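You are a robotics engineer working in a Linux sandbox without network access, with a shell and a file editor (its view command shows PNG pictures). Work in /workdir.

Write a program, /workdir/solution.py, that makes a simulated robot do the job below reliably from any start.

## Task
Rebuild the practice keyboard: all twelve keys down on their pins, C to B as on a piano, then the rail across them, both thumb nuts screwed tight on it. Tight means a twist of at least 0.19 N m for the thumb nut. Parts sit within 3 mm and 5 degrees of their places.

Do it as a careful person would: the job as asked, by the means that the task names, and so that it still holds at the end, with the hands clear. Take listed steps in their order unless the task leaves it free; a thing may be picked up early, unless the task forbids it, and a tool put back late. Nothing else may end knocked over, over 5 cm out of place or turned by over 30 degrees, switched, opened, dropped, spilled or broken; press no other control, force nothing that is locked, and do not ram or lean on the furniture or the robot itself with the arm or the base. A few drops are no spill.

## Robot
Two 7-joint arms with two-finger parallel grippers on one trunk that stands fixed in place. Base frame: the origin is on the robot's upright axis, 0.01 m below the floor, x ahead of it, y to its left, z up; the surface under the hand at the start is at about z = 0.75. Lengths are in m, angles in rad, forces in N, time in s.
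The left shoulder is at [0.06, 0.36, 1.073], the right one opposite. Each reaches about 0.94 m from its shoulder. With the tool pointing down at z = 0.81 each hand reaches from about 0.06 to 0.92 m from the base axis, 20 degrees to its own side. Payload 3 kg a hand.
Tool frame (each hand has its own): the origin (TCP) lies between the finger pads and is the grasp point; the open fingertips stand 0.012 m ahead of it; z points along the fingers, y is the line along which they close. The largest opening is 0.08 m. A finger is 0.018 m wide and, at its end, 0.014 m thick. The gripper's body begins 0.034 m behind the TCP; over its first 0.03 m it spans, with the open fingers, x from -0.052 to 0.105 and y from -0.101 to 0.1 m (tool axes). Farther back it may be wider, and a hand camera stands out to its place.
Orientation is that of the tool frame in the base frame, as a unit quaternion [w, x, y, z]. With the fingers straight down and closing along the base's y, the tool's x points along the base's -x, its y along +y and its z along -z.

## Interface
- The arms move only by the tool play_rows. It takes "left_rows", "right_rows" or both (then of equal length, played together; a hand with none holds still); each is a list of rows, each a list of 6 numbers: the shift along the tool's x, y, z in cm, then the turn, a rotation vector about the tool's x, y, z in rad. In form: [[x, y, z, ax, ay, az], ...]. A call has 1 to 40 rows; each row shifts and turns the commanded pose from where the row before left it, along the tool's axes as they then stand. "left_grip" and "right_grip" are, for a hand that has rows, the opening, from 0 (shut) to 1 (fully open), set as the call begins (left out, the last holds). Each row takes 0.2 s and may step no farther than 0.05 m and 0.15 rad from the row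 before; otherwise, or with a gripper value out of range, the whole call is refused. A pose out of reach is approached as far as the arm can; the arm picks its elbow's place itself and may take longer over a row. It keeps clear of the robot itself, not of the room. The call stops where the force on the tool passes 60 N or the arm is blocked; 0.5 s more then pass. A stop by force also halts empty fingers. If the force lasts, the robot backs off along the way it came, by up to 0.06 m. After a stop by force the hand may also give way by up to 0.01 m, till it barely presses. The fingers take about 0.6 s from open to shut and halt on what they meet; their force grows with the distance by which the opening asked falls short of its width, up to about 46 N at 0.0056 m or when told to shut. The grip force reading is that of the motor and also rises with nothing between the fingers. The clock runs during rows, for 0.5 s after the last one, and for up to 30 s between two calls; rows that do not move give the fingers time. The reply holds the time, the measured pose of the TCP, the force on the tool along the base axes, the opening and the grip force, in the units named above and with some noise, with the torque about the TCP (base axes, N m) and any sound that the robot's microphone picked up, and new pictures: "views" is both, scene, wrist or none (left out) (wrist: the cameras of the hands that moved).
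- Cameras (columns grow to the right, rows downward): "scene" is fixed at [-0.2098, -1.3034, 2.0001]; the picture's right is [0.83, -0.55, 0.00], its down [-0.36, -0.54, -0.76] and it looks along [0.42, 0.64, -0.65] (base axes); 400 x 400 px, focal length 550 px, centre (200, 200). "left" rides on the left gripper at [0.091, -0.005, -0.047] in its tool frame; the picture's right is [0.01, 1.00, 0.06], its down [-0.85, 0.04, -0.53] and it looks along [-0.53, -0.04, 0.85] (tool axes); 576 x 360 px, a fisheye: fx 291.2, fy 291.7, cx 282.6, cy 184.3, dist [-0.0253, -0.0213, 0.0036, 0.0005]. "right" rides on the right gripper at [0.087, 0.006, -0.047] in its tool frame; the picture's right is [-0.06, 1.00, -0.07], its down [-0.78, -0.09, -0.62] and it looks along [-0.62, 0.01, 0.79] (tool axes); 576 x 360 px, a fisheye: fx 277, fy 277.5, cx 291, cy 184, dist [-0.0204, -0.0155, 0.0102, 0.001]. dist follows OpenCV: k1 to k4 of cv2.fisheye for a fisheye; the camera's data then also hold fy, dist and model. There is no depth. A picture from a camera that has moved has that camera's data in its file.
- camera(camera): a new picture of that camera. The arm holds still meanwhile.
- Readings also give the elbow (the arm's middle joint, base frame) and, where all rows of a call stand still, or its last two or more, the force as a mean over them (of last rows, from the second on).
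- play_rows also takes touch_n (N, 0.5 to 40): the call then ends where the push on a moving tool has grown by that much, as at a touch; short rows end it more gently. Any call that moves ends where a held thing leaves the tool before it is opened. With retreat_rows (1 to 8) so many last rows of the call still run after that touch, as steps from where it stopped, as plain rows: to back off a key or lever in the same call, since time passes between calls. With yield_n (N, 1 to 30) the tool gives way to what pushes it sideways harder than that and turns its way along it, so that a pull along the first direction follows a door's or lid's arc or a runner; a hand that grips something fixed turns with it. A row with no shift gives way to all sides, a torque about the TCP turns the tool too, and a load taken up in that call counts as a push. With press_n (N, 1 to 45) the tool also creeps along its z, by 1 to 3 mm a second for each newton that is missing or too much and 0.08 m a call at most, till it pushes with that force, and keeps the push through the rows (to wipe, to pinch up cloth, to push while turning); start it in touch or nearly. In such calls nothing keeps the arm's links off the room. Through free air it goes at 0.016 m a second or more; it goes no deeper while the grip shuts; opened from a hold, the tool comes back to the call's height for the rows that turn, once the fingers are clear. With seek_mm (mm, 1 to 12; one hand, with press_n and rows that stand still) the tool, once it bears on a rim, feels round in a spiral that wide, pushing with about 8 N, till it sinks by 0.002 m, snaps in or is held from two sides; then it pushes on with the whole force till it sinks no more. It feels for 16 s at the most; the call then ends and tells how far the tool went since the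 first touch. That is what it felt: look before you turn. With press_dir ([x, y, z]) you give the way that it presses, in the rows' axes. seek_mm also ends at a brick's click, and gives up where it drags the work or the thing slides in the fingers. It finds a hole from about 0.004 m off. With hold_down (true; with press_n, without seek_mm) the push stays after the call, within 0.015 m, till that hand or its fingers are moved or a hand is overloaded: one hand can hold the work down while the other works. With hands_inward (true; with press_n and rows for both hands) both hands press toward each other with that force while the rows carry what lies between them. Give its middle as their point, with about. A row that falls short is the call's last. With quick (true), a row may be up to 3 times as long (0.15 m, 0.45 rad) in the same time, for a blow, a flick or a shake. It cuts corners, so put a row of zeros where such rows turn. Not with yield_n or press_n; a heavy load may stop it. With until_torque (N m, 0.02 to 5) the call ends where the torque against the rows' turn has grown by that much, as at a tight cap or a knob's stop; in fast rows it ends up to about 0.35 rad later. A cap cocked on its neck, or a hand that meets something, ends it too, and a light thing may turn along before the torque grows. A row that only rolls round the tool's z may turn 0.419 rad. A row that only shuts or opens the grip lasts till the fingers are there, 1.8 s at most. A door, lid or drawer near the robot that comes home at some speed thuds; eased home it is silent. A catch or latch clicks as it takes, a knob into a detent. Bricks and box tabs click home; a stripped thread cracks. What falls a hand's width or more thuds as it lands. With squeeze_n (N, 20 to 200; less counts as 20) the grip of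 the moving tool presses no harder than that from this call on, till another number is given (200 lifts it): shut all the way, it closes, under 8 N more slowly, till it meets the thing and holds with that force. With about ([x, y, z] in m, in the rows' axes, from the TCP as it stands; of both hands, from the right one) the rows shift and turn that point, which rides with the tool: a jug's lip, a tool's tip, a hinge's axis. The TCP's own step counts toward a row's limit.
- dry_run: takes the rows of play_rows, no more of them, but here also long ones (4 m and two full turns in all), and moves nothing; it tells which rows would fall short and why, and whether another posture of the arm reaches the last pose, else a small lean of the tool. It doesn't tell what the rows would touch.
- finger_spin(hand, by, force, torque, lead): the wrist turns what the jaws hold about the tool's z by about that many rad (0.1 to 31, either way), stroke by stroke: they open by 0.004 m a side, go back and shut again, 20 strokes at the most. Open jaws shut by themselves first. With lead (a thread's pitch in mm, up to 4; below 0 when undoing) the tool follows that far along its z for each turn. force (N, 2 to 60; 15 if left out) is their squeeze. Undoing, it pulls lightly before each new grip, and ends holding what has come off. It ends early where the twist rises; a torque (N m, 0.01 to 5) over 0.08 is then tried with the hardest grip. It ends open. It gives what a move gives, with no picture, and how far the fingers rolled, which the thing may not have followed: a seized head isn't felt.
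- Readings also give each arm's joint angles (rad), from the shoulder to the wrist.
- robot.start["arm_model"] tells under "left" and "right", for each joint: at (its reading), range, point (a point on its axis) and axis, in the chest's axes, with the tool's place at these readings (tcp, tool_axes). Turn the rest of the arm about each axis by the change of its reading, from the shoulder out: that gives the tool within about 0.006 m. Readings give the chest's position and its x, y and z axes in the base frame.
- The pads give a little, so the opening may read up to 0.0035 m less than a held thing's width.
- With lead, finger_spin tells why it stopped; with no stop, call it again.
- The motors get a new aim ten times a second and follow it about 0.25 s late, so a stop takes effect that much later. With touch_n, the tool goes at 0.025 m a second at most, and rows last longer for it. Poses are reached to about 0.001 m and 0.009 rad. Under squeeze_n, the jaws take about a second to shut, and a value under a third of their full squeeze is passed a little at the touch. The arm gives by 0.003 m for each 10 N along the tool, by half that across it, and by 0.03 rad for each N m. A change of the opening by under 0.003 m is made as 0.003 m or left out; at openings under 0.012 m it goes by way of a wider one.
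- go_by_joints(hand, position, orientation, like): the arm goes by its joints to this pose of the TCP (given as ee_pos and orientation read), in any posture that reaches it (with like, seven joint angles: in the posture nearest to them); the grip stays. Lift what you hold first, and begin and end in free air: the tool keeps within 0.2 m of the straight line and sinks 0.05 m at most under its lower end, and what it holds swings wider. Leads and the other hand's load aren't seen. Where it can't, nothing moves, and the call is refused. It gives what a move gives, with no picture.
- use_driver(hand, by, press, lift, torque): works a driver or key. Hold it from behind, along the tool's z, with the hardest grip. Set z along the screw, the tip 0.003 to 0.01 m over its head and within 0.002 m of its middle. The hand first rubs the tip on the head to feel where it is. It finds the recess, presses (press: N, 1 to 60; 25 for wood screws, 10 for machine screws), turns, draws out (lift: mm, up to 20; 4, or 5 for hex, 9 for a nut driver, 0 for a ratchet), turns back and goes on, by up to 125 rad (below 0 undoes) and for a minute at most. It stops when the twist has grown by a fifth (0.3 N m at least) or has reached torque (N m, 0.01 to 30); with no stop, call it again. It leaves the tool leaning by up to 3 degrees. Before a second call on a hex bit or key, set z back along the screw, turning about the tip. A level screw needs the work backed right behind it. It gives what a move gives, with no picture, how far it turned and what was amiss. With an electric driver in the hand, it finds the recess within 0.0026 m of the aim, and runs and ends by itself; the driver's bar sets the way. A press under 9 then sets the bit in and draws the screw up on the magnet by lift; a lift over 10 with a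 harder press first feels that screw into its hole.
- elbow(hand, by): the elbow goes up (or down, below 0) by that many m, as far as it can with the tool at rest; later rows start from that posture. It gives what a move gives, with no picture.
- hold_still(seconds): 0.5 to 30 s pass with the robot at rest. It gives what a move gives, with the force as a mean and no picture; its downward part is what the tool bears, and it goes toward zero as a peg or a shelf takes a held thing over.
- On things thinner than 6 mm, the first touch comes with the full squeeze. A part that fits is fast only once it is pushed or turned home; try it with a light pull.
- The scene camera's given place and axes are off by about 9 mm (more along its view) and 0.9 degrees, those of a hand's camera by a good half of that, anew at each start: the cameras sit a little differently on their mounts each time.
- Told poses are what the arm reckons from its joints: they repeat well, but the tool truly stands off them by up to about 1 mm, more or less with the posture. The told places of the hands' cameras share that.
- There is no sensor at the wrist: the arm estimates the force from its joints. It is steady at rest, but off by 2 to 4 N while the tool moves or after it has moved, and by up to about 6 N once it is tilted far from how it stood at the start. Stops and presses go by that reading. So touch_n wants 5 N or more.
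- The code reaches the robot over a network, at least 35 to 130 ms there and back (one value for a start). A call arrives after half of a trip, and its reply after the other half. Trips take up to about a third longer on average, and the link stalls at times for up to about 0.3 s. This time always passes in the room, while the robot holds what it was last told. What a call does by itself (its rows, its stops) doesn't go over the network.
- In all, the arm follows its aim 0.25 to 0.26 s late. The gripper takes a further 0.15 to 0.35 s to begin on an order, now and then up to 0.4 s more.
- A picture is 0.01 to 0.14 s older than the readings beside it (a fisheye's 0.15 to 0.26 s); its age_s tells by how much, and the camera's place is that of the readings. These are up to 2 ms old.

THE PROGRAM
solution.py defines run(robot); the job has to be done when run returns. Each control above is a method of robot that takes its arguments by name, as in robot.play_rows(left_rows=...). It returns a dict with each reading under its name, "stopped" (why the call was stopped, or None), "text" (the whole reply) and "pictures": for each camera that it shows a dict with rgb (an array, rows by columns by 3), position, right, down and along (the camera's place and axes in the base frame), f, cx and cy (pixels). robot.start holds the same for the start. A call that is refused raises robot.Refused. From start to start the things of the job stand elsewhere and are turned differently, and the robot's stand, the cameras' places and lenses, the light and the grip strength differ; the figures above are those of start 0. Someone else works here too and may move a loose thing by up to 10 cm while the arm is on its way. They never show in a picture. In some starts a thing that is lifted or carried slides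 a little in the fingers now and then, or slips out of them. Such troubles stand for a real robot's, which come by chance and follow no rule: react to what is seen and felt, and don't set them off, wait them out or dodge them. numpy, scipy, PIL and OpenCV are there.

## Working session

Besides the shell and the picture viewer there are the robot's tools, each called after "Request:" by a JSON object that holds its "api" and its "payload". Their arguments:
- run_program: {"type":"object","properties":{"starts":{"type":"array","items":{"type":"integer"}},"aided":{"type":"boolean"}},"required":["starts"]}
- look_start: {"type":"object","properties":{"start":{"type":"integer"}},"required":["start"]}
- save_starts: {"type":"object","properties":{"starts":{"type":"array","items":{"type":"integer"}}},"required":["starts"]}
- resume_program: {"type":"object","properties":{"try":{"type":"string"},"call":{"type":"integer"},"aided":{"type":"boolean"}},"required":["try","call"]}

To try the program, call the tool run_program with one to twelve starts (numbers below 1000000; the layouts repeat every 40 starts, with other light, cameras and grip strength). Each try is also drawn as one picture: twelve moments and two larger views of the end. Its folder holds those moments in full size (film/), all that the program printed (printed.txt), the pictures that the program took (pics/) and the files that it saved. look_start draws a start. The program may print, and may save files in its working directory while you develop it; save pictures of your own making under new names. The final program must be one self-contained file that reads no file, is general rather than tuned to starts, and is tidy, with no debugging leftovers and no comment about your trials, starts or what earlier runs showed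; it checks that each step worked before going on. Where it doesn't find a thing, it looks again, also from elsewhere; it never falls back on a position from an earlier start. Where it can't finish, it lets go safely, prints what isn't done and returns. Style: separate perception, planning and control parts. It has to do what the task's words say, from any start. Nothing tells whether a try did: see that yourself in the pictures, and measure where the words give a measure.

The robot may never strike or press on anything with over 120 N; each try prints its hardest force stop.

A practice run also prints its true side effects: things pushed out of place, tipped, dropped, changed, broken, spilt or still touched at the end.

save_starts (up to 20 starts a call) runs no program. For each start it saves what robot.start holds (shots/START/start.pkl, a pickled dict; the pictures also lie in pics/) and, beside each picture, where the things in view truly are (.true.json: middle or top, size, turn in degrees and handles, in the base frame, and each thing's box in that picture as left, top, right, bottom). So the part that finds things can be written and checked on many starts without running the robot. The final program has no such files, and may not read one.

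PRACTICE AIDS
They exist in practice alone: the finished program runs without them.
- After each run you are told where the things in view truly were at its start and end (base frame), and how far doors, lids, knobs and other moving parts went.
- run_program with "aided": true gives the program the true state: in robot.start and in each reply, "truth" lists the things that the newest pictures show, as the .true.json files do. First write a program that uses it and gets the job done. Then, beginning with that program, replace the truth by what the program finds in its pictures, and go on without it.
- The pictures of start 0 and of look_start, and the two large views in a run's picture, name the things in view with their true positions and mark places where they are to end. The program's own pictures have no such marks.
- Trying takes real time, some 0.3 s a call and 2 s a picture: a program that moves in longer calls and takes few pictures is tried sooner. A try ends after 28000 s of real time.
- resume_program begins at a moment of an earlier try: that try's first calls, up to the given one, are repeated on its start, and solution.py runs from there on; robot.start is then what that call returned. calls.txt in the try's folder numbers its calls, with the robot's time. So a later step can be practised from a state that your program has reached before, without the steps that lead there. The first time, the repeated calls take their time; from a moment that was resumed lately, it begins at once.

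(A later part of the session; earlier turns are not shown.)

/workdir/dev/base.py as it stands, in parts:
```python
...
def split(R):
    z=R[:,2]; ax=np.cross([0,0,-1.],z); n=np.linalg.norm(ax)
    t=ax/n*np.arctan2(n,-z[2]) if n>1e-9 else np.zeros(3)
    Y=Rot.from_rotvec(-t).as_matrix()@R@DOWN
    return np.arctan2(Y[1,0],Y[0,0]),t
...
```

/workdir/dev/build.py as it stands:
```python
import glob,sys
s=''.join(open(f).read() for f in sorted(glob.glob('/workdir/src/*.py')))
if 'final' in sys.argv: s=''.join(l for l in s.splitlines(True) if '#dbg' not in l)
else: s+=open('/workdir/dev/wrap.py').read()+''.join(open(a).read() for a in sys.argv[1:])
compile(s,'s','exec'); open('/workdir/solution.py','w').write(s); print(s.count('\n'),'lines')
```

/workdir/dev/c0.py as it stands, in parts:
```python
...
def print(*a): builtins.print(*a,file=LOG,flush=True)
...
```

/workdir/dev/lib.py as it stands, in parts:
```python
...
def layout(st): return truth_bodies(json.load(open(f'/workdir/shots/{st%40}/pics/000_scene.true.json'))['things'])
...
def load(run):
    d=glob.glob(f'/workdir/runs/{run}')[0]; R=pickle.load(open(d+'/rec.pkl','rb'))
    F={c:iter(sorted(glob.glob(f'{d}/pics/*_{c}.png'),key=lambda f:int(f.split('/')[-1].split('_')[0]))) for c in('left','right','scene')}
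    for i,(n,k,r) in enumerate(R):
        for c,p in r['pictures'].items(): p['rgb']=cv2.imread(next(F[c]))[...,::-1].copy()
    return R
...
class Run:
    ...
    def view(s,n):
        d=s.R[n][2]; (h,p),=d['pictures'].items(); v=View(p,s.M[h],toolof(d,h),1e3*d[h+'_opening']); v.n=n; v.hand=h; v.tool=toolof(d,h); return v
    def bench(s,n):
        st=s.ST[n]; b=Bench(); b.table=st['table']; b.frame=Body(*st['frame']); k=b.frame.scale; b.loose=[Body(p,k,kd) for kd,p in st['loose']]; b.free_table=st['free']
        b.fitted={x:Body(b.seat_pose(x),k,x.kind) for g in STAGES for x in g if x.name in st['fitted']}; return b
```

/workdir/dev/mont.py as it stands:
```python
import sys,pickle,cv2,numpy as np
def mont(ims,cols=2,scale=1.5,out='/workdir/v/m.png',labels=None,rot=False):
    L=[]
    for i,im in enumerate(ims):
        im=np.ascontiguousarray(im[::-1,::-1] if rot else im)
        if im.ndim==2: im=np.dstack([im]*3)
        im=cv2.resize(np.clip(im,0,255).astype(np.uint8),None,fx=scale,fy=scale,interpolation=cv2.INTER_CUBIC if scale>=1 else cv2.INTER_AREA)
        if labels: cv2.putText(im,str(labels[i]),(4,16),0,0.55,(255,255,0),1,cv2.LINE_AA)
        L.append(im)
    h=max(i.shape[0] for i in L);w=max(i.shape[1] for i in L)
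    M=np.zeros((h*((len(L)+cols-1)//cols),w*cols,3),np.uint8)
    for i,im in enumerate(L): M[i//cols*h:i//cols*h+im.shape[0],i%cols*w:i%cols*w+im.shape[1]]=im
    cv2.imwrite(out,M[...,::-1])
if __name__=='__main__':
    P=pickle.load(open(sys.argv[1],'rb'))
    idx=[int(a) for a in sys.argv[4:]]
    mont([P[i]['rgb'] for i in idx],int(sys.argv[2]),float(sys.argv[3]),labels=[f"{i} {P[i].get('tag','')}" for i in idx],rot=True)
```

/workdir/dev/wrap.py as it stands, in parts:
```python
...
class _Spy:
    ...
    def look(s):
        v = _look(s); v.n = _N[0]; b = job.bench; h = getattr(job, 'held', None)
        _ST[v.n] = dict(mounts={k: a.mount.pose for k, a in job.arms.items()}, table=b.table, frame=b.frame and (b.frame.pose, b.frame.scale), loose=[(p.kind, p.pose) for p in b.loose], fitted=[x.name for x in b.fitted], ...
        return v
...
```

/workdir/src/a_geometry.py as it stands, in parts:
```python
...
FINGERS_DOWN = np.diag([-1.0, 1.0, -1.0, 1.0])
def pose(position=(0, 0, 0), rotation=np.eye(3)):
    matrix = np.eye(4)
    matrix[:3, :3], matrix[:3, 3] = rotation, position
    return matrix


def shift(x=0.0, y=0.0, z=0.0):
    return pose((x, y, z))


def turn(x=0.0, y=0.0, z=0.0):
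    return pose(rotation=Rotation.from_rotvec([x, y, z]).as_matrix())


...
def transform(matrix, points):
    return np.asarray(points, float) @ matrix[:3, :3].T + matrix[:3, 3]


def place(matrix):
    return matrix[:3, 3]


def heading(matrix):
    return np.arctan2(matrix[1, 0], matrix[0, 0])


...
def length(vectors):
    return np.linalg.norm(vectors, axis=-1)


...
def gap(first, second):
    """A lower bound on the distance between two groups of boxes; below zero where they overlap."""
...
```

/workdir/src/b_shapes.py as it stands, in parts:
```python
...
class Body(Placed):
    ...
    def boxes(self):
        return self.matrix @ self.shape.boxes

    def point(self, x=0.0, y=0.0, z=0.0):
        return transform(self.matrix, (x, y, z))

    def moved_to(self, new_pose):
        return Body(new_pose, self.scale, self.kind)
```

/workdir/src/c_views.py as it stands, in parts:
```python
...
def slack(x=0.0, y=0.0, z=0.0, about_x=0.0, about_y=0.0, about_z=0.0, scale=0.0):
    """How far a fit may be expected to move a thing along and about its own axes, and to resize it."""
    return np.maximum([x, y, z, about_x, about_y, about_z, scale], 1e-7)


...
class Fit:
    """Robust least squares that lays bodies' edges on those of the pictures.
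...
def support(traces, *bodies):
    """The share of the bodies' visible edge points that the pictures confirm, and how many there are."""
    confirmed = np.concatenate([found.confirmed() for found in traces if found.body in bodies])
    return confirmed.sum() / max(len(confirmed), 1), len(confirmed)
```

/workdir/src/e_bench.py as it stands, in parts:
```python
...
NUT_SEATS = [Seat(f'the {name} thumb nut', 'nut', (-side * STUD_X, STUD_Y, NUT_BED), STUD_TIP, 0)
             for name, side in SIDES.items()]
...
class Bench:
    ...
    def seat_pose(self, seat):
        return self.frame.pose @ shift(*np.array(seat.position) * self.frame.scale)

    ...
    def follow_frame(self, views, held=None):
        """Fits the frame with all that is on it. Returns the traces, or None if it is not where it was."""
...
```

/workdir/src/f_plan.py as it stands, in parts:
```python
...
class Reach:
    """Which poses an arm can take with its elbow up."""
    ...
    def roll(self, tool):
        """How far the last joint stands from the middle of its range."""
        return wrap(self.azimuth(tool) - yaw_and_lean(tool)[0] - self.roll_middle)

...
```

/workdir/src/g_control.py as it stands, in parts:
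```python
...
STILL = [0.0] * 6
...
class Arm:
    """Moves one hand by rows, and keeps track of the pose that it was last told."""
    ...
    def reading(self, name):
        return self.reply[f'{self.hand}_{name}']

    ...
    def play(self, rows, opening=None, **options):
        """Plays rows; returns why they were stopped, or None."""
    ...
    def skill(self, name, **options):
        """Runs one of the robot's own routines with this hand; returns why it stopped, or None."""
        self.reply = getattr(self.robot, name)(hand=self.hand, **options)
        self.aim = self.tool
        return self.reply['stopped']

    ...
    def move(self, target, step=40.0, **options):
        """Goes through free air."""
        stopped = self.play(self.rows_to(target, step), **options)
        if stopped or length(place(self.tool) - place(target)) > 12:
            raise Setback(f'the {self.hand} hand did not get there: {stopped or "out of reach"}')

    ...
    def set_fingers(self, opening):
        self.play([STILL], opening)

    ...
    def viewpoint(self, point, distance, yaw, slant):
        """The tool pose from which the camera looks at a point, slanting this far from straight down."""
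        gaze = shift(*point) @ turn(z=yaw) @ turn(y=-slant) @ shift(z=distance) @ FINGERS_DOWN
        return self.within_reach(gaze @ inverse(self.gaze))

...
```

View /workdir/v/m.png

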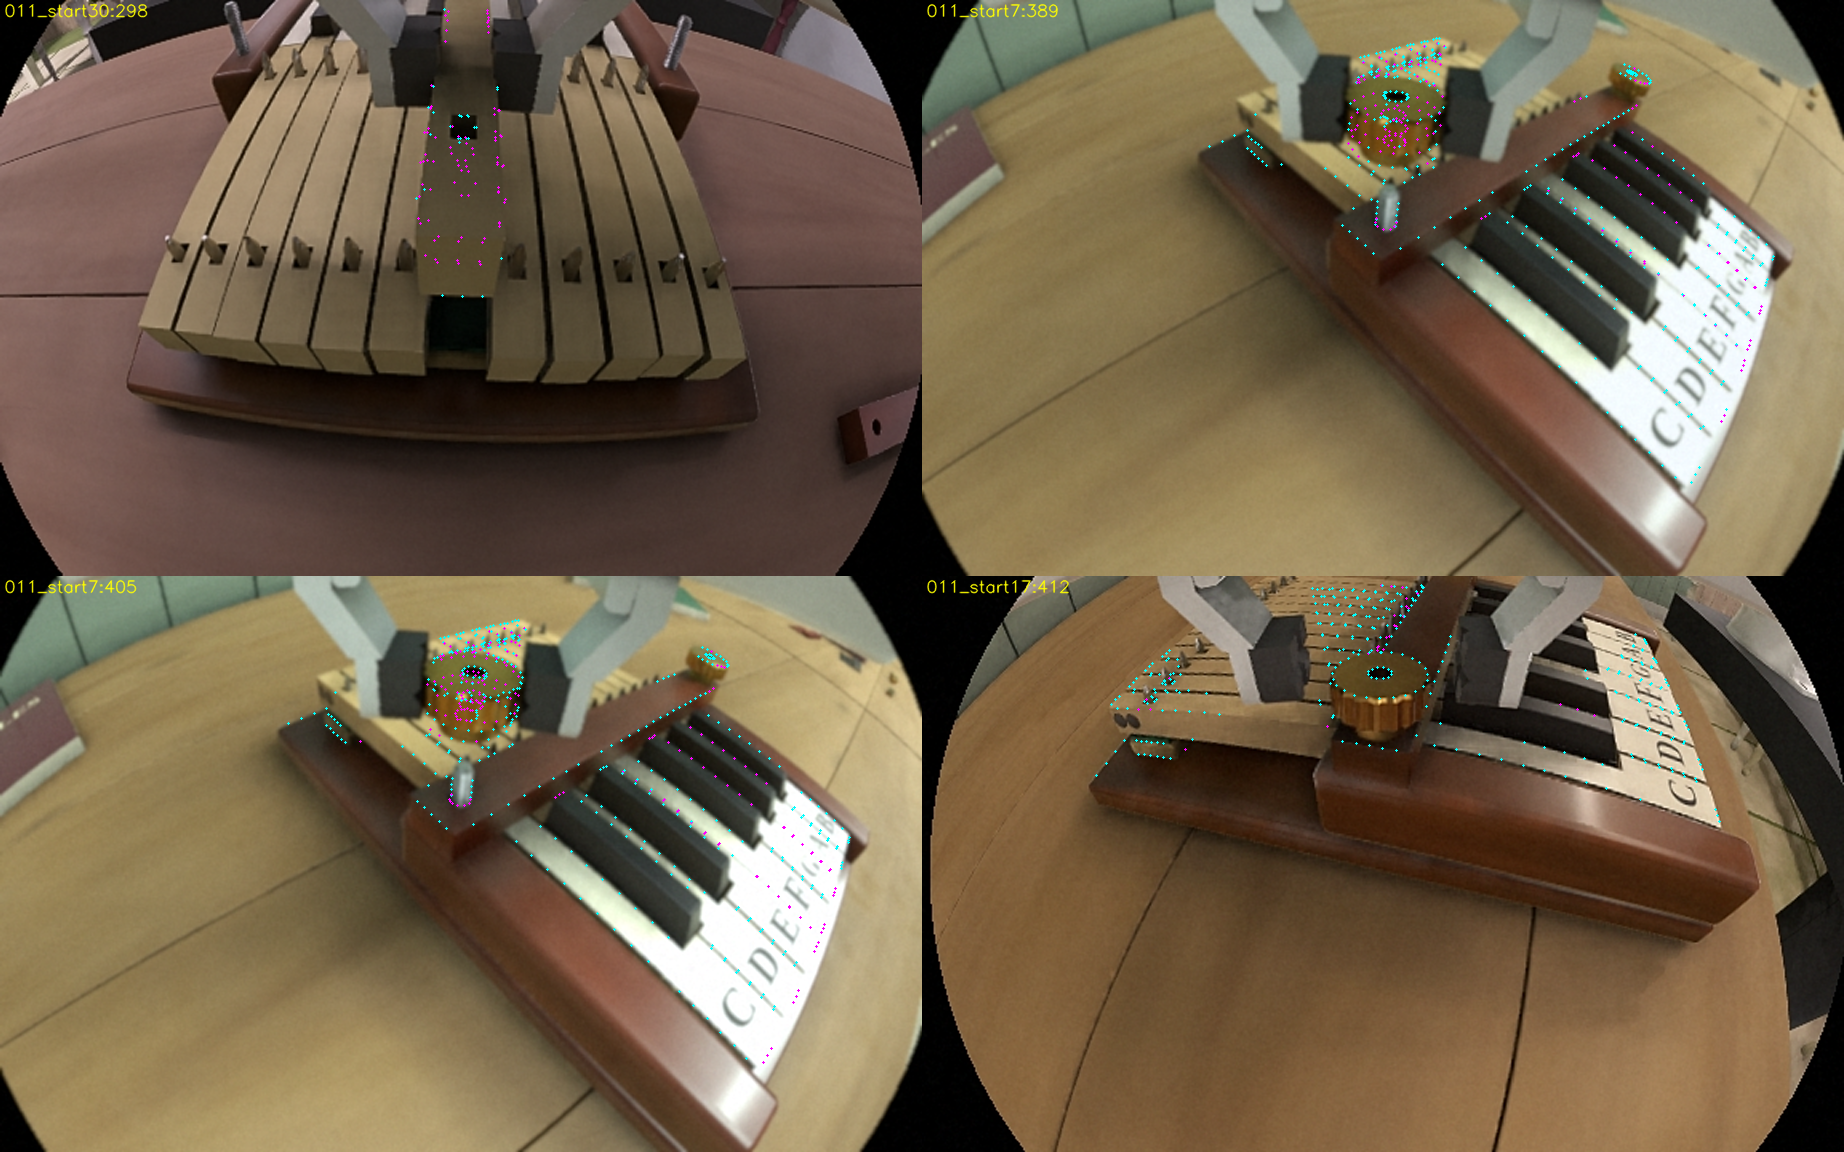

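```bash
cd /workdir && cat > dev/slips.py <<'E'
exec(open('/workdir/dev/lib.py').read())
for d in sorted(sum((glob.glob(f'/workdir/runs/{a}*') for a in sys.argv[1:]),[])):
    try: R=pickle.load(open(d+'/rec.pkl','rb'))
    except Exception: continue
    for i,(n,k,r) in enumerate(R):
        if r.get('stopped') and 'left the' in r['stopped']:
            h='left' if 'left_rows' in k else 'right'
            print(d.split('/')[-1],i,h,len(k.get(h+'_rows',[])),1e3*np.array(R[i-1][2][h+'_ee_pos']),1e3*(np.array(r[h+'_ee_pos'])-R[i-1][2][h+'_ee_pos']),R[i-1][2][h+'_opening'],r[h+'_opening'],[l for l in r['text'].split('\n') if 'sound' in l or 'heard' in l])
E
python dev/slips.py 01; grep -n 'finger_spin' runs/011_start17/calls.txt | cut -c1-100; grep -n ' 80[6-9]\| 81[01]' runs/011_start7/calls.txt | cut -c1-120; tail -3 runs/011_start7/calls.txt | cut -c1-100
```

```text
011_start2 216 left 8 [551.6 275.2 758.9] [ 0.  -0.5 54.5] 0.0115 0.0 []
011_start2 325 left 8 [845.9 274.6 758.9] [ 0.3 -0.5 58.4] 0.0216 0.0 []
011_start7 279 left 8 [679.1 232.8 756.3] [-0.2 -0.2 70.3] 0.0106 0.0 []
363:363 670.8 s finger_spin
369:369 739.5 s finger_spin
372:372 813.0 s finger_spin
393:393 905.8 s finger_spin
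399:399 974.7 s finger_spin
402:402 1050.5 s finger_spin
407:407 1114.2 s finger_spin
409:409 1184.7 s finger_spin
411:411 1256.3 s finger_spin
388:388 806.4 s play_rows
389:389 807.2 s play_rows
390:390 808.5 s play_rows
391:391 809.7 s play_rows
392:392 810.9 s play_rows
393:393 811.6 s play_rows
412 831.9 s play_rows
413 836.2 s play_rows
414 838.0 s elbow
```

```bash
cd /workdir && cat > dev/x1.py <<'E'
def run(robot):
    arm = Arm(robot, 'right')
    def show(t): print(t, place(arm.tool).round(1), round(heading(arm.tool),3), arm.reading('wrist_force'), arm.reading('wrist_torque'), arm.opening, arm.reading('gripper_force'), round(arm.reply['clock']), arm.reply.get('fingers rolled'), arm.reply.get('strokes'), arm.reply['stopped'])
    show('start')
    if arm.opening < 30:
        arm.play([STILL]*2, press_n=8, seek_mm=3); show('seek'); print([l for l in arm.reply['text'].split('\n') if not l.startswith(('left','right','chest'))])
        return
    arm.move(shift(z=-4.5) @ arm.tool); show('low')
    arm.set_fingers(0); show('shut')
    for k in range(8):
        arm.play([[0,0,0,0,0,0.02], STILL, STILL]); print(round(heading(arm.tool),3), arm.reading('wrist_torque')[2], end='; ')
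        if abs(arm.reading('wrist_torque')[2]) > 0.55: break
    arm.set_fingers(36); show('open')
    arm.skill('finger_spin', by=6.0, lead=1.0, torque=0.3); show('spin')
E
python dev/build.py dev/x1.py
```

```text
1506 lines
```

Request:
{"api": "resume_program", "payload": {"try": "011_start17", "call": 410}}

```text
start 17: the program ran to its end; ended at 1242 s after 12 calls; force stops 0; side effects: the hand isn't clear of octave frame; picture: runs/012_start17/film.png
truly, at the start (base frame, m): practice keyboard frame middle [0.564, -0.077, 0.773], turned -103.0 degrees; white c key middle [0.624, 0.219, 0.744], turned -109.0 degrees; black key middle [0.585, -0.248, 0.749], turned -103.0 degrees; white d key middle [0.493, -0.37, 0.744], turned -91.0 degrees; black key middle [0.544, 0.131, 0.749], turned -87.0 degrees; white e key middle [0.535, 0.071, 0.744], turned -100.0 degrees; white f key middle [0.612, 0.177, 0.744], turned -102.0 degrees; black key middle [0.671, 0.261, 0.749], turned -99.0 degrees; white g key middle [0.609, 0.333, 0.744], turned -108.0 degrees; black key middle [0.486, -0.412, 0.749], turned -93.0 degrees; white a key middle [0.503, -0.289, 0.744], turned 76.0 degrees; black key middle [0.395, -0.555, 0.749], turned -61.0 degrees; white b key middle [0.42, -0.444, 0.744], turned -96.0 degrees; key rail middle [0.774, 0.102, 0.743], turned -106.0 degrees; thumb nut middle [0.673, -0.437, 0.744], turned -132.0 degrees; thumb nut middle [0.678, -0.308, 0.744], turned -16.0 degrees
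truly, at the end (base frame, m): practice keyboard frame middle [0.564, -0.079, 0.773], turned -103.0 degrees; white c key middle [0.58, -0.013, 0.773], turned -103.0 degrees; black key middle [0.573, -0.142, 0.778], turned -103.0 degrees; white d key middle [0.576, -0.036, 0.773], turned -103.0 degrees; black key middle [0.6, -0.028, 0.778], turned -103.0 degrees; white e key middle [0.57, -0.058, 0.773], turned -103.0 degrees; white f key middle [0.566, -0.079, 0.773], turned -103.0 degrees; black key middle [0.579, -0.117, 0.778], turned -103.0 degrees; white g key middle [0.56, -0.101, 0.773], turned -103.0 degrees; black key middle [0.584, -0.092, 0.778], turned -103.0 degrees; white a key middle [0.556, -0.123, 0.773], turned -103.0 degrees; black key middle [0.593, -0.053, 0.778], turned -103.0 degrees; white b key middle [0.55, -0.145, 0.773], turned -103.0 degrees; key rail middle [0.561, -0.079, 0.79], turned -103.0 degrees; thumb nut middle [0.541, -0.167, 0.804], turned -25.0 degrees; thumb nut middle [0.582, 0.011, 0.804], turned -5.0 degrees
start [581.8   9.8 818.2] 1.578 [-0.8, -1.8, -0.6] [0.18, -0.02, -0.12] 37.900000000000006 0.0 1185 None None None
low [581.9  10.1 813.5] 1.578 [0.2, -1.8, 0.4] [0.22, -0.01, -0.11] 37.900000000000006 0.0 1186 None None None
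shut [581.9   9.9 813.3] 1.578 [-0.7, -2.8, 0.5] [0.31, -0.4, 0.09] 23.599999999999998 66.8 1187 None None None
1.564 0.04; 1.543 0.05; 1.52 0.09; 1.503 -0.11; 1.483 0.12; 1.458 0.06; 1.439 0.08; 1.418 -0.06; open [581.9  10.2 813.3] 1.418 [-1.2, -1.2, -0.4] [0.07, -0.06, -0.13] 36.5 0.1 1198 None None None
spin [582.1   9.6 813.5] 1.705 [-0.6, -1.4, 0.7] [0.13, -0.14, -0.13] 37.400000000000006 0.1 1242 6.004 5 None
```

Request:
{"api": "resume_program", "payload": {"try": "011_start7", "call": 391}}

```text
start 7: the program crashed; ended at 810 s after 0 calls; force stops 0; side effects: octave nut1 is still touched; picture: runs/013_start7/film.png
truly, at the start (base frame, m): practice keyboard frame middle [0.552, -0.146, 0.777], turned -93.0 degrees; white c key middle [0.532, 0.144, 0.748], turned -106.0 degrees; black key middle [0.54, -0.309, 0.753], turned -108.0 degrees; white d key middle [0.468, -0.381, 0.748], turned 82.0 degrees; black key middle [0.522, 0.047, 0.753], turned -107.0 degrees; white e key middle [0.438, -0.44, 0.748], turned -94.0 degrees; white f key middle [0.548, -0.009, 0.748], turned -100.0 degrees; black key middle [0.573, 0.199, 0.753], turned -93.0 degrees; white g key middle [0.635, 0.234, 0.748], turned -94.0 degrees; black key middle [0.465, -0.484, 0.753], turned -98.0 degrees; white a key middle [0.428, -0.512, 0.748], turned 78.0 degrees; black key middle [0.403, -0.658, 0.753], turned 125.0 degrees; white b key middle [0.514, 0.102, 0.748], turned -97.0 degrees; key rail middle [0.738, 0.079, 0.747], turned -110.0 degrees; thumb nut middle [0.675, -0.328, 0.748], turned 68.0 degrees; thumb nut middle [0.713, -0.222, 0.748], turned 132.0 degrees
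truly, at the end (base frame, m): practice keyboard frame middle [0.552, -0.149, 0.777], turned -94.0 degrees; white c key middle [0.559, -0.082, 0.777], turned -94.0 degrees; black key middle [0.578, -0.119, 0.782], turned -94.0 degrees; white d key middle [0.557, -0.104, 0.777], turned -94.0 degrees; black key middle [0.575, -0.159, 0.782], turned -94.0 degrees; white e key middle [0.555, -0.127, 0.777], turned -94.0 degrees; white f key middle [0.554, -0.149, 0.777], turned -94.0 degrees; black key middle [0.573, -0.184, 0.782], turned -94.0 degrees; white g key middle [0.552, -0.172, 0.777], turned -94.0 degrees; black key middle [0.571, -0.21, 0.782], turned -94.0 degrees; white a key middle [0.55, -0.194, 0.777], turned -94.0 degrees; black key middle [0.579, -0.092, 0.782], turned -94.0 degrees; white b key middle [0.549, -0.217, 0.777], turned -94.0 degrees; key rail middle [0.549, -0.148, 0.794], turned -94.0 degrees; thumb nut middle [0.542, -0.24, 0.808], turned 144.0 degrees; thumb nut middle [0.555, -0.055, 0.821], turned -97.0 degrees
Traceback (most recent call last):
  File "solution.py", line 1494, in run
    arm = Arm(robot, 'right')
  File "solution.py", line 1087, in __init__
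    camera = inverse(self.tool) @ self.view().told
                                  ~~~~~~~~~^^
  File "solution.py", line 1106, in view
    return View(self.reply['pictures'][self.hand], self.mount, self.tool, self.opening)
                ~~~~~~~~~~~~~~~~~~~~~~^^^^^^^^^^^
KeyError: 'right'
```

```bash
cd /workdir && cat > /tmp/a.py <<'E'
exec(open('/workdir/dev/lib.py').read())
import collections
for name in ['011_start17','011_start0','011_start2','011_start22','011_start7']:
    r=Run(name); R=r.R
    c=collections.Counter(k for n,_,d in R for k in d); print(name,{k:v for k,v in c.items() if v<60}, [(i,d[k]) for i,(n,_,d) in enumerate(R) for k in d if 'sound' in k or 'heard' in k][:12])
    for i in range(1,len(R)):
        if R[i-1][0]=='finger_spin' and R[i][2]['pictures']:
            v=r.view(i); b=r.bench(i); seat=min(NUT_SEATS,key=lambda s:length(place(b.seat_pose(s))-place(v.tool))); nut=b.fitted.pop(seat); b.follow_frame([v])
            res=[]
            for z in range(0,9,2):
                t=nut.moved_to(shift(z=z)@b.seat_pose(seat)); res.append((round(support(Fit([v],[t],{t:slack(.2,.2,2)}).run(2,1,.7),t)[0],2),round(t.pose[2,3]-b.seat_pose(seat)[2,3],2)))
            print(i,np.array(max(res)),R[i-1][2]['fingers rolled'])
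E
python /tmp/a.py
```

```text
011_start17 {'arm_model': 1, 'left hand out of reach, approached as far as the arm can': 5, 'stopped in row 4 (right hand)': 2, 'fingers rolled': 9, 'strokes': 9, 'right hand out of reach, approached as far as the arm can': 1} []
364 [0.97 4.84] 19.199
370 [0.94 2.56] 15.533
394 [0.97 4.58] 16.755
400 [0.97 2.29] 15.708
403 [0.94 0.77] 13.614
408 [0.97 0.52] 14.486
410 [0.94 0.56] 12.566
412 [1.   0.49] 15.708
011_start0 {'arm_model': 1, 'left hand out of reach, approached as far as the arm can': 6, 'right hand out of reach, approached as far as the arm can': 5, 'stopped in row 4 (right hand)': 2, 'fingers rolled': 6, 'strokes': 6} []
332 [0.86 5.39] 18.326
338 [0.5  2.87] 15.708
362 [0.89 4.19] 20.944
368 [0.97 1.72] 15.708
011_start2 {'arm_model': 1, 'right hand out of reach, approached as far as the arm can': 2, 'left hand out of reach, approached as far as the arm can': 3, 'stopped in row 5 (left hand)': 2, 'stopped in row 4 (right hand)': 2, 'fingers rolled': 6, 'strokes': 6} []
379 [0.92 3.67] 19.199
381 [0.94 1.11] 15.708
408 [0.69 3.7 ] 16.755
412 [0.97 1.16] 15.708
011_start22 {'arm_model': 1, 'left hand out of reach, approached as far as the arm can': 4, 'right hand out of reach, approached as far as the arm can': 8, 'stopped in row 4 (right hand)': 2, 'fingers rolled': 6, 'strokes': 6} []
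337 [0.97 3.95] 18.5
343 [0.97 1.33] 16.406
368 [0.94 4.01] 16.755
370 [0.94 1.32] 15.708
011_start7 {'arm_model': 1, 'left hand out of reach, approached as far as the arm can': 3, 'right hand out of reach, approached as far as the arm can': 9, 'stopped in row 6 (left hand)': 1, 'stopped in row 4 (right hand)': 1, 'fingers rolled': 3, 'strokes': 3, 'stopped in row 3 (right hand)': 5} []
367 [0.86 3.36] 19.373
370 [0.92 0.9 ] 15.708
```

```bash
cd /workdir && cat > dev/x1.py <<'E'
class Arm2(Arm):
    def __init__(s, robot, hand):
        s.robot, s.hand, s.reply = robot, hand, robot.start; s.reach = Reach(robot.start, hand); s.aim = s.tool
def run(robot):
    arm = Arm2(robot, 'right')
    def show(t): print(t, place(arm.tool).round(1), round(heading(arm.tool),3), arm.reading('wrist_force'), arm.reading('wrist_torque'), round(arm.opening,1), arm.reading('gripper_force'), round(arm.reply['clock']), arm.reply.get('fingers rolled'), arm.reply.get('strokes'), arm.reply['stopped'])
    def tq():
        a=[]
        for _ in range(8): arm.skill2 = arm.reply = robot.hold_still(seconds=0.5); a.append(arm.reading('wrist_torque')[2])
        print(round(heading(arm.tool),2), round(np.mean(a),2), round(np.std(a),2), round(arm.opening,1), end='; ')
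    if arm.opening < 30:
        show('start'); arm.play([STILL]*2, press_n=8, seek_mm=3); show('seek'); print([l for l in arm.reply['text'].split('\n') if not l.startswith(('left','right','chest'))])
        return
    arm.move(shift(z=-4.5) @ arm.tool); tq()
    for k in range(2): arm.play([[0,0,0,0,0,0.05]]*2); tq()
    arm.set_fingers(0); show('shut')
    for k in range(8):
        arm.play([[0,0,0,0,0,0.05]]*2); tq()
    arm.set_fingers(36); tq()
E
python dev/build.py dev/x1.py
```

```text
1511 lines
```

Request:
{"api": "resume_program", "payload": {"try": "011_start17", "call": 410}}

```text
start 17: the program ran to its end; ended at 1299 s after 109 calls; force stops 0; side effects: the hand isn't clear of octave frame; picture: runs/014_start17/film.png
truly, at the start (base frame, m): practice keyboard frame middle [0.564, -0.077, 0.773], turned -103.0 degrees; white c key middle [0.624, 0.219, 0.744], turned -109.0 degrees; black key middle [0.585, -0.248, 0.749], turned -103.0 degrees; white d key middle [0.493, -0.37, 0.744], turned -91.0 degrees; black key middle [0.544, 0.131, 0.749], turned -87.0 degrees; white e key middle [0.535, 0.071, 0.744], turned -100.0 degrees; white f key middle [0.612, 0.177, 0.744], turned -102.0 degrees; black key middle [0.671, 0.261, 0.749], turned -99.0 degrees; white g key middle [0.609, 0.333, 0.744], turned -108.0 degrees; black key middle [0.486, -0.412, 0.749], turned -93.0 degrees; white a key middle [0.503, -0.289, 0.744], turned 76.0 degrees; black key middle [0.395, -0.555, 0.749], turned -61.0 degrees; white b key middle [0.42, -0.444, 0.744], turned -96.0 degrees; key rail middle [0.774, 0.102, 0.743], turned -106.0 degrees; thumb nut middle [0.673, -0.437, 0.744], turned -132.0 degrees; thumb nut middle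 [0.678, -0.308, 0.744], turned -16.0 degrees
truly, at the end (base frame, m): practice keyboard frame middle [0.564, -0.08, 0.773], turned -103.0 degrees; white c key middle [0.581, -0.015, 0.773], turned -103.0 degrees; black key middle [0.572, -0.143, 0.778], turned -103.0 degrees; white d key middle [0.576, -0.037, 0.773], turned -103.0 degrees; black key middle [0.6, -0.029, 0.778], turned -103.0 degrees; white e key middle [0.57, -0.059, 0.773], turned -103.0 degrees; white f key middle [0.566, -0.081, 0.773], turned -103.0 degrees; black key middle [0.579, -0.119, 0.778], turned -103.0 degrees; white g key middle [0.56, -0.102, 0.773], turned -103.0 degrees; black key middle [0.583, -0.093, 0.778], turned -103.0 degrees; white a key middle [0.555, -0.124, 0.773], turned -103.0 degrees; black key middle [0.593, -0.055, 0.778], turned -103.0 degrees; white b key middle [0.549, -0.146, 0.773], turned -103.0 degrees; key rail middle [0.561, -0.08, 0.79], turned -103.0 degrees; thumb nut middle [0.54, -0.169, 0.804], turned -25.0 degrees; thumb nut middle [0.582, 0.009, 0.804], turned -15.0 degrees
1.58 -0.07 0.01 37.9; 1.47 -0.06 0.01 37.9; 1.38 -0.14 0.0 37.9; shut [581.4  10.  813.9] 1.375 [1.3, 0.0, -0.8] [0.03, 0.04, -0.18] 23.2 66.9 1214 None None None
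1.28 -0.05 0.08 23.2; 1.18 0.0 0.11 23.2; 1.08 0.06 0.1 23.2; 1.01 0.03 0.06 23.2; 1.01 0.05 0.08 23.2; 1.01 0.09 0.07 23.2; 1.0 0.05 0.11 23.2; 1.0 0.05 0.08 23.2; 1.0 -0.03 0.01 36.1;
```

Request:
{"api": "resume_program", "payload": {"try": "011_start7", "call": 391}}

```text
start 7: the program ran to its end; ended at 814 s after 1 calls; force stops 0; side effects: octave nut1 is still touched; picture: runs/015_start7/film.png
truly, at the start (base frame, m): practice keyboard frame middle [0.552, -0.146, 0.777], turned -93.0 degrees; white c key middle [0.532, 0.144, 0.748], turned -106.0 degrees; black key middle [0.54, -0.309, 0.753], turned -108.0 degrees; white d key middle [0.468, -0.381, 0.748], turned 82.0 degrees; black key middle [0.522, 0.047, 0.753], turned -107.0 degrees; white e key middle [0.438, -0.44, 0.748], turned -94.0 degrees; white f key middle [0.548, -0.009, 0.748], turned -100.0 degrees; black key middle [0.573, 0.199, 0.753], turned -93.0 degrees; white g key middle [0.635, 0.234, 0.748], turned -94.0 degrees; black key middle [0.465, -0.484, 0.753], turned -98.0 degrees; white a key middle [0.428, -0.512, 0.748], turned 78.0 degrees; black key middle [0.403, -0.658, 0.753], turned 125.0 degrees; white b key middle [0.514, 0.102, 0.748], turned -97.0 degrees; key rail middle [0.738, 0.079, 0.747], turned -110.0 degrees; thumb nut middle [0.675, -0.328, 0.748], turned 68.0 degrees; thumb nut middle [0.713, -0.222, 0.748], turned 132.0 degrees
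truly, at the end (base frame, m): practice keyboard frame middle [0.552, -0.149, 0.777], turned -94.0 degrees; white c key middle [0.559, -0.082, 0.777], turned -94.0 degrees; black key middle [0.577, -0.119, 0.782], turned -94.0 degrees; white d key middle [0.556, -0.104, 0.777], turned -94.0 degrees; black key middle [0.575, -0.159, 0.782], turned -94.0 degrees; white e key middle [0.554, -0.127, 0.777], turned -94.0 degrees; white f key middle [0.553, -0.149, 0.777], turned -94.0 degrees; black key middle [0.573, -0.185, 0.782], turned -94.0 degrees; white g key middle [0.551, -0.172, 0.777], turned -94.0 degrees; black key middle [0.571, -0.21, 0.782], turned -94.0 degrees; white a key middle [0.55, -0.194, 0.777], turned -94.0 degrees; black key middle [0.578, -0.093, 0.782], turned -94.0 degrees; white b key middle [0.549, -0.217, 0.777], turned -94.0 degrees; key rail middle [0.549, -0.149, 0.794], turned -94.0 degrees; thumb nut middle [0.542, -0.241, 0.808], turned 144.0 degrees; thumb nut middle [0.556, -0.058, 0.814], turned -97.0 degrees
start [555.7 -55.1 829.1] 2.283 [-1.7, 0.1, -0.2] [0.05, -0.35, -0.18] 23.5 38.7 810 None None stopped in row 3 (right hand): the force on the tool changed by as much as was asked; the commanded pose now lies on the row's line, as far along as the tool got
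seek [556.  -57.7 822.3] 2.283 [-2.1, 1.1, 0.7] [-0.08, -0.32, -0.02] 23.5 39.3 814 None None stopped in row 2 (right hand): it sank and bears again, or is held from two sides; the commanded pose is now the measured one
['clock: 814.2', 'the right tool went since the first touch: [-0.0001, -0.0029, -0.0069]', 'stopped in row 2 (right hand): it sank and bears again, or is held from two sides; the commanded pose is now the measured one']
```

```bash
cd /workdir && cat > dev/x1.py <<'E'
class Arm2(Arm):
    def __init__(s, robot, hand):
        s.robot, s.hand, s.reply = robot, hand, robot.start; s.reach = Reach(robot.start, hand); s.aim = s.tool
def run(robot):
    arm = Arm2(robot, 'right')
    def show(t):
        r = arm.reply; a = (t, round(heading(arm.tool),2), arm.reading('wrist_torque')[2], r.get('fingers rolled'), r.get('strokes'), (r['stopped'] or '')[:75], [k for k in r if 'sound' in k])
        arm.play([STILL], views='wrist'); T = arm.reply['truth']; T = T['things'] if isinstance(T, dict) and 'things' in T else T
        n = [t for t in T if 'nut' in t['name'] and t['centre'][1] > -0.05]
        print(*a, [(t['yaw'], t['centre'][2]) for t in n]); return n
    arm.move(shift(z=-4.5) @ arm.tool @ turn(z=-2.5)); print(show('back'))
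    for tq in (0.15, 0.3, 0.3):
        arm.set_fingers(0)
        arm.play([[0,0,0,0,0,0.02]]*30, until_torque=tq); show(tq)
        arm.set_fingers(36); show('open')
    arm.skill('finger_spin', by=2.0, lead=1.0, torque=0.3, force=45); show('spin')
    arm.play([[0,0,0,0,0,-0.1]]*15)
    for tq in (0.5, 0.9):
        arm.set_fingers(0)
        arm.play([[0,0,0,0,0,0.02]]*30, until_torque=tq); show(tq)
        arm.set_fingers(36)
E
python dev/build.py dev/x1.py
```

```text
1513 lines
```

Request:
{"api": "resume_program", "payload": {"try": "011_start17", "call": 410, "aided": true}}

```text
start 17: the program ran to its end; ended at 1248 s after 28 calls; force stops 0; side effects: the hand isn't clear of octave frame; picture: runs/016_start17/film.png
truly, at the start (base frame, m): practice keyboard frame middle [0.564, -0.077, 0.773], turned -103.0 degrees; white c key middle [0.624, 0.219, 0.744], turned -109.0 degrees; black key middle [0.585, -0.248, 0.749], turned -103.0 degrees; white d key middle [0.493, -0.37, 0.744], turned -91.0 degrees; black key middle [0.544, 0.131, 0.749], turned -87.0 degrees; white e key middle [0.535, 0.071, 0.744], turned -100.0 degrees; white f key middle [0.612, 0.177, 0.744], turned -102.0 degrees; black key middle [0.671, 0.261, 0.749], turned -99.0 degrees; white g key middle [0.609, 0.333, 0.744], turned -108.0 degrees; black key middle [0.486, -0.412, 0.749], turned -93.0 degrees; white a key middle [0.503, -0.289, 0.744], turned 76.0 degrees; black key middle [0.395, -0.555, 0.749], turned -61.0 degrees; white b key middle [0.42, -0.444, 0.744], turned -96.0 degrees; key rail middle [0.774, 0.102, 0.743], turned -106.0 degrees; thumb nut middle [0.673, -0.437, 0.744], turned -132.0 degrees; thumb nut middle [0.678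, -0.308, 0.744], turned -16.0 degrees
truly, at the end (base frame, m): practice keyboard frame middle [0.564, -0.079, 0.773], turned -103.0 degrees; white c key middle [0.58, -0.013, 0.773], turned -103.0 degrees; black key middle [0.573, -0.142, 0.778], turned -103.0 degrees; white d key middle [0.576, -0.036, 0.773], turned -103.0 degrees; black key middle [0.599, -0.027, 0.778], turned -103.0 degrees; white e key middle [0.57, -0.057, 0.773], turned -103.0 degrees; white f key middle [0.566, -0.079, 0.773], turned -103.0 degrees; black key middle [0.579, -0.117, 0.778], turned -103.0 degrees; white g key middle [0.56, -0.101, 0.773], turned -103.0 degrees; black key middle [0.584, -0.092, 0.778], turned -103.0 degrees; white a key middle [0.556, -0.123, 0.773], turned -103.0 degrees; black key middle [0.592, -0.053, 0.778], turned -103.0 degrees; white b key middle [0.55, -0.144, 0.773], turned -103.0 degrees; key rail middle [0.561, -0.079, 0.79], turned -103.0 degrees; thumb nut middle [0.541, -0.167, 0.804], turned -25.0 degrees; thumb nut middle [0.581, 0.011, 0.804], turned -18.0 degrees
back -2.2 -0.1 None None  [] [(-2.0, 0.804)]
[{'name': 'thumb nut', 'centre': [0.581, 0.011, 0.804], 'size': [0.025, 0.025, 0.015], 'yaw': -2.0, 'tilt': 0, 'foot_top_z': [0.796, 0.812]}]
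0.15 -2.22 -0.41 None None stopped in row 2 (right hand): the torque grew by the amount asked; the com [] [(-2.0, 0.804)]
open -2.22 -0.1 None None  [] [(-2.0, 0.804)]
0.3 -2.4 -0.32 None None stopped in row 11 (right hand): the torque grew by the amount asked; the co [] [(-2.0, 0.804)]
open -2.4 -0.14 None None  [] [(-2.0, 0.804)]
0.3 -2.41 -0.05 None None stopped in row 3 (right hand): the torque grew by the amount asked; the com [] [(-2.0, 0.804)]
open -2.4 -0.13 None None  [] [(-2.0, 0.804)]
spin -2.53 -0.18 0.035 2 the twist at the wrist rose to the torque asked for [] [(-5.0, 0.804)]
0.5 -1.61 0.22 None None  [] [(-13.0, 0.804)]
0.9 -2.21 0.49 None None  [] [(-18.0, 0.804)]
```

```bash
cd /workdir && cat > dev/x1.py <<'E'
class Arm2(Arm):
    def __init__(s, robot, hand):
        s.robot, s.hand, s.reply = robot, hand, robot.start; s.reach = Reach(robot.start, hand); s.aim = s.tool
def run(robot):
    arm = Arm2(robot, 'right'); h0 = [None]
    def show(t):
        a = [arm.reading('wrist_torque')[2]]; snd = [k for k in arm.reply if 'sound' in k]
        for _ in range(2): arm.play([STILL]); a.append(arm.reading('wrist_torque')[2])
        arm.play([STILL], views='wrist'); a.append(arm.reading('wrist_torque')[2]); T = arm.reply['truth']; T = T['things'] if isinstance(T, dict) and 'things' in T else T
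        n = min([t for t in T if 'nut' in t['name']], key=lambda t: length(1e3*np.array(t['centre']) - place(arm.tool)))
        print(t, round(np.degrees(heading(arm.tool))), n['yaw'], T[0]['yaw'], a, snd or '')
    arm.play([[0,0,0,0,0,-0.1]]*5); show('open')
    arm.set_fingers(0); show('shut')
    for k in range(12):
        arm.play([[0,0,0,0,0,0.02]]*(2 if k < 7 else 4)); show(k)
    arm.set_fingers(38); show('open')
E
python dev/build.py dev/x1.py; grep -n finger_spin runs/011_start2/calls.txt | head -3
```

```text
1508 lines
378:378 696.5 s finger_spin
380:380 761.6 s finger_spin
383:383 787.3 s finger_spin
```

Request:
{"api": "resume_program", "payload": {"try": "011_start2", "call": 383, "aided": true}}

```text
start 2: the program ran to its end; ended at 839 s after 60 calls; force stops 0; side effects: the hand isn't clear of octave rail; picture: runs/017_start2/film.png
truly, at the start (base frame, m): practice keyboard frame middle [0.579, 0.008, 0.782], turned -89.0 degrees; white c key middle [0.609, 0.16, 0.751], turned -99.0 degrees; black key middle [0.523, -0.159, 0.757], turned -106.0 degrees; white d key middle [0.599, 0.271, 0.751], turned 85.0 degrees; black key middle [0.592, 0.214, 0.757], turned -91.0 degrees; white e key middle [0.623, 0.412, 0.751], turned -95.0 degrees; white f key middle [0.657, 0.338, 0.751], turned -80.0 degrees; black key middle [0.68, 0.497, 0.757], turned 77.0 degrees; white g key middle [0.521, -0.197, 0.751], turned -106.0 degrees; black key middle [0.728, -0.394, 0.757], turned 179.0 degrees; white a key middle [0.508, -0.333, 0.751], turned -108.0 degrees; black key middle [0.46, -0.527, 0.757], turned -35.0 degrees; white b key middle [0.508, -0.286, 0.751], turned 79.0 degrees; key rail middle [0.84, 0.244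, 0.75], turned -102.0 degrees; thumb nut middle [0.774, -0.096, 0.751], turned 105.0 degrees; thumb nut middle [0.599, -0.477, 0.751], turned -154.0 degrees
truly, at the end (base frame, m): practice keyboard frame middle [0.579, 0.007, 0.782], turned -89.0 degrees; white c key middle [0.579, 0.079, 0.782], turned -89.0 degrees; black key middle [0.605, -0.055, 0.788], turned -89.0 degrees; white d key middle [0.579, 0.055, 0.782], turned -89.0 degrees; black key middle [0.604, 0.042, 0.788], turned -89.0 degrees; white e key middle [0.58, 0.032, 0.782], turned -89.0 degrees; white f key middle [0.58, 0.008, 0.782], turned -89.0 degrees; black key middle [0.603, 0.07, 0.788], turned -89.0 degrees; white g key middle [0.579, -0.017, 0.782], turned -89.0 degrees; black key middle [0.603, -0.001, 0.788], turned -89.0 degrees; white a key middle [0.581, -0.04, 0.782], turned -89.0 degrees; black key middle [0.603, -0.028, 0.788], turned -89.0 degrees; white b key middle [0.581, -0.064, 0.782], turned -89.0 degrees; key rail middle [0.575, 0.008, 0.8], turned -89.0 degrees; thumb nut middle [0.774, -0.096, 0.751], turned 105.0 degrees; thumb nut middle [0.577, -0.091, 0.816], turned 72.0 degrees
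open -119 83.0 -89.0 [0.04, -0.02, -0.02, -0.03] 
shut -118 83.0 -89.0 [0.14, 0.08, 0.03, 0.02] 
0 -121 81.0 -89.0 [0.44, 0.24, 0.28, 0.26] 
1 -123 79.0 -89.0 [0.52, 0.16, 0.48, 0.23] 
2 -125 77.0 -89.0 [0.39, 0.12, 0.2, -0.01] 
3 -127 76.0 -89.0 [0.57, 0.44, 0.35, 0.37] 
4 -130 75.0 -89.0 [0.56, 0.49, 0.44, 0.09] 
5 -132 75.0 -89.0 [0.41, 0.42, 0.11, 0.41] 
6 -134 74.0 -89.0 [0.44, 0.11, 0.21, 0.3] 
7 -139 74.0 -89.0 [0.27, 0.29, 0.26, 0.06] 
8 -144 74.0 -89.0 [0.26, 0.08, 0.05, -0.08] 
9 -149 74.0 -89.0 [0.07, -0.09, -0.22, -0.02] 
10 -153 74.0 -89.0 [0.25, 0.09, 0.03, 0.02] 
11 -157 72.0 -89.0 [0.75, 0.39, 0.56, 0.38] 
open -158 72.0 -89.0 [0.13, 0.12, 0.11, 0.15]
```

```bash
cd /workdir && cat > dev/plan_view.py <<'E'
exec(open('/workdir/dev/lib.py').read())
ims=[]
for st in map(int,sys.argv[1:]):
    T=layout(st); im=np.full((330,720,3),255,np.uint8); P=lambda p:np.int32(np.stack([360-p[...,1]/2,(1000-p[...,0])/2],-1))
    for b in T:
        for s in b.boxes[:(1 if b.kind!='frame' else 8)+(b.family in('white','black'))]:
            cv2.polylines(im,[P(transform(s,[(-1,-1,0),(1,-1,0),(1,1,0),(-1,1,0)]))],True,(200,0,0) if b.kind in('rail','nut') else (0,0,0),1,cv2.LINE_AA)
        r=[length(b.point()[:2]-(60,360*s)) for s in(1,-1)]
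        if min(r)>780: print(st,b.kind,b.point(),round(np.degrees(heading(b.pose))),np.array(r),'frame',T[0].point(),round(np.degrees(heading(T[0].pose))),round(b.scale,2),'gap',round(gap(b.boxes,T[0].boxes)))
    for s in(1,-1):
        for r in(790,870): cv2.circle(im,tuple(P(np.array([60,360*s]))),r//2,(0,150,255),1,cv2.LINE_AA)
    ims.append(im)
mont(ims,2,1,labels=sys.argv[1:])
E
python dev/plan_view.py 1 4 9 13 14 33; python - <<'E'
import pickle,numpy as np
s=pickle.load(open('/workdir/shots/0/start.pkl','rb')); m=s['arm_model']['right']
for k in m: print(k,np.round(m[k],3).tolist())
E
```

```text
1 nut [801.   3. 736.] -90 [822.51 825.14] frame [597.  22. 736.] -73 0.99 gap 35
4 nut [ 869. -169.  744.] 75 [966.6  831.24] frame [668.  37. 744.] -83 1.03 gap 104
4 nut [889. -47. 744.] -33 [923.52 886.12] frame [668.  37. 744.] -83 1.03 gap 48
9 nut [871. 140. 741.] 36 [840.31 952.74] frame [633.  92. 741.] -81 0.96 gap 93
9 nut [822.  39. 741.] -176 [826.85 860.14] frame [633.  92. 741.] -81 0.96 gap 29
13 black [854.52 133.87 736.  ] -22 [826.08 935.51] frame [620.  89. 736.] -90 0.97 gap 53
14 rail [ 862. -192.  750.] 93 [973.61 819.41] frame [ 586. -134.  750.] -100 1.05 gap 94
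33 rail [881.  75. 746.] -86 [869.06 929.12] frame [ 670. -169.  746.] -100 0.92 gap 78
at [-0.017, -0.141, 0.01, 2.259, 0.002, 1.026, -0.008]
range [[-2.862, 2.862], [-1.728, 1.728], [-2.862, 2.862], [0.105, 3.037], [-2.862, 2.862], [-0.576, 3.124], [-3.648, 2.077]]
point [[0.06, -0.36, 0.0], [0.06, -0.36, 0.0], [0.016, -0.359, 0.313], [0.097, -0.36, 0.324], [0.468, -0.363, 0.195], [0.468, -0.363, 0.195], [0.556, -0.364, 0.088]]
axis [[0.0, 0.0, 1.0], [0.017, 1.0, 0.0], [-0.14, 0.002, 0.99], [0.007, 1.0, -0.001], [0.854, -0.007, -0.52], [0.008, 1.0, -0.0], [-0.002, -0.0, -1.0]]Traceback (most recent call last):
  File "<stdin>", line 3, in <module>
    return _wrapfunc(a, 'round', decimals=decimals, out=out)
    return _wrapit(obj, method, *args, **kwds)
    result = getattr(arr, method)(*args, **kwds)
numpy._core._exceptions._UFuncOutputCastingError: Cannot cast ufunc 'multiply' output from dtype('float64') to dtype('bool') with casting rule 'same_kind'
```

View /workdir/v/m.png

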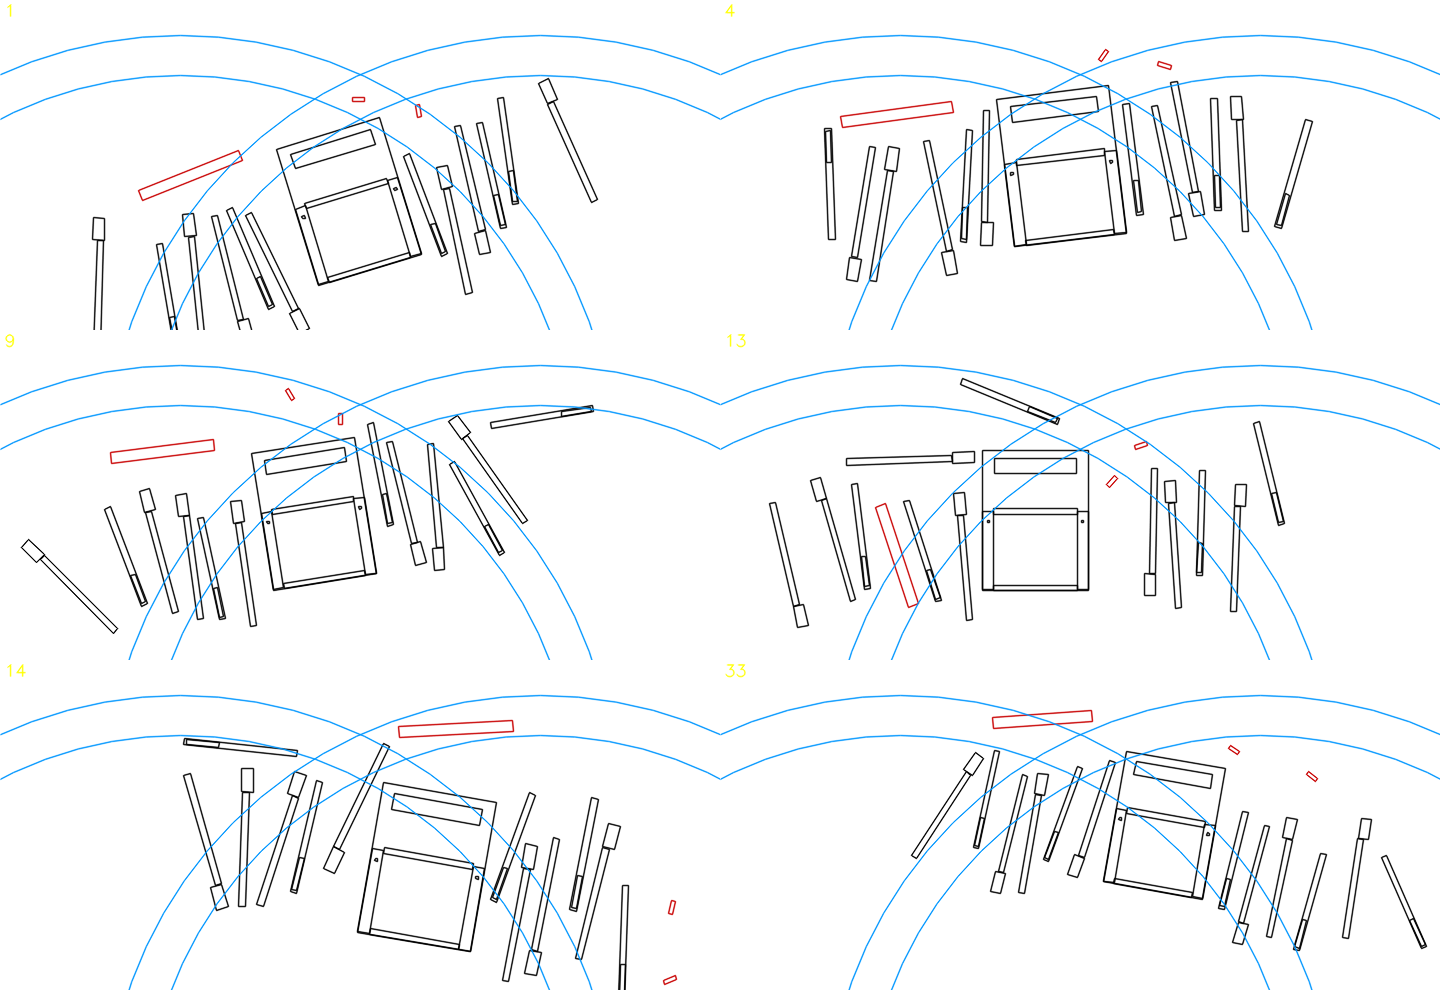

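```bash
cd /workdir && cat > dev/x1.py <<'E'
def run(robot):
    robot = _Spy(robot)
    L, R = Arm(robot, 'left'), Arm(robot, 'right')
    L.move(shift(600, 300, 1200) @ FINGERS_DOWN)
    for k, T in enumerate([shift(680, -60, 960) @ turn(z=0.4) @ turn(y=-np.pi/2) @ FINGERS_DOWN @ turn(z=a) for a in (-np.pi/2, 0)]):
        R.skill('go_by_joints', position=(place(T)/1e3).tolist(), orientation=np.roll(Rotation.from_matrix(T[:3,:3]).as_quat(), 1).tolist())
        p = place(T @ shift(z=-40))
        L.move(L.viewpoint(p, 270, -0.6, 0.0)); L.look()
        L.move(shift(600, 300, 1200) @ FINGERS_DOWN)
    pickle.dump(_REC, open('rec.pkl', 'wb'))
E
python dev/build.py dev/x1.py
```

```text
1502 lines
```

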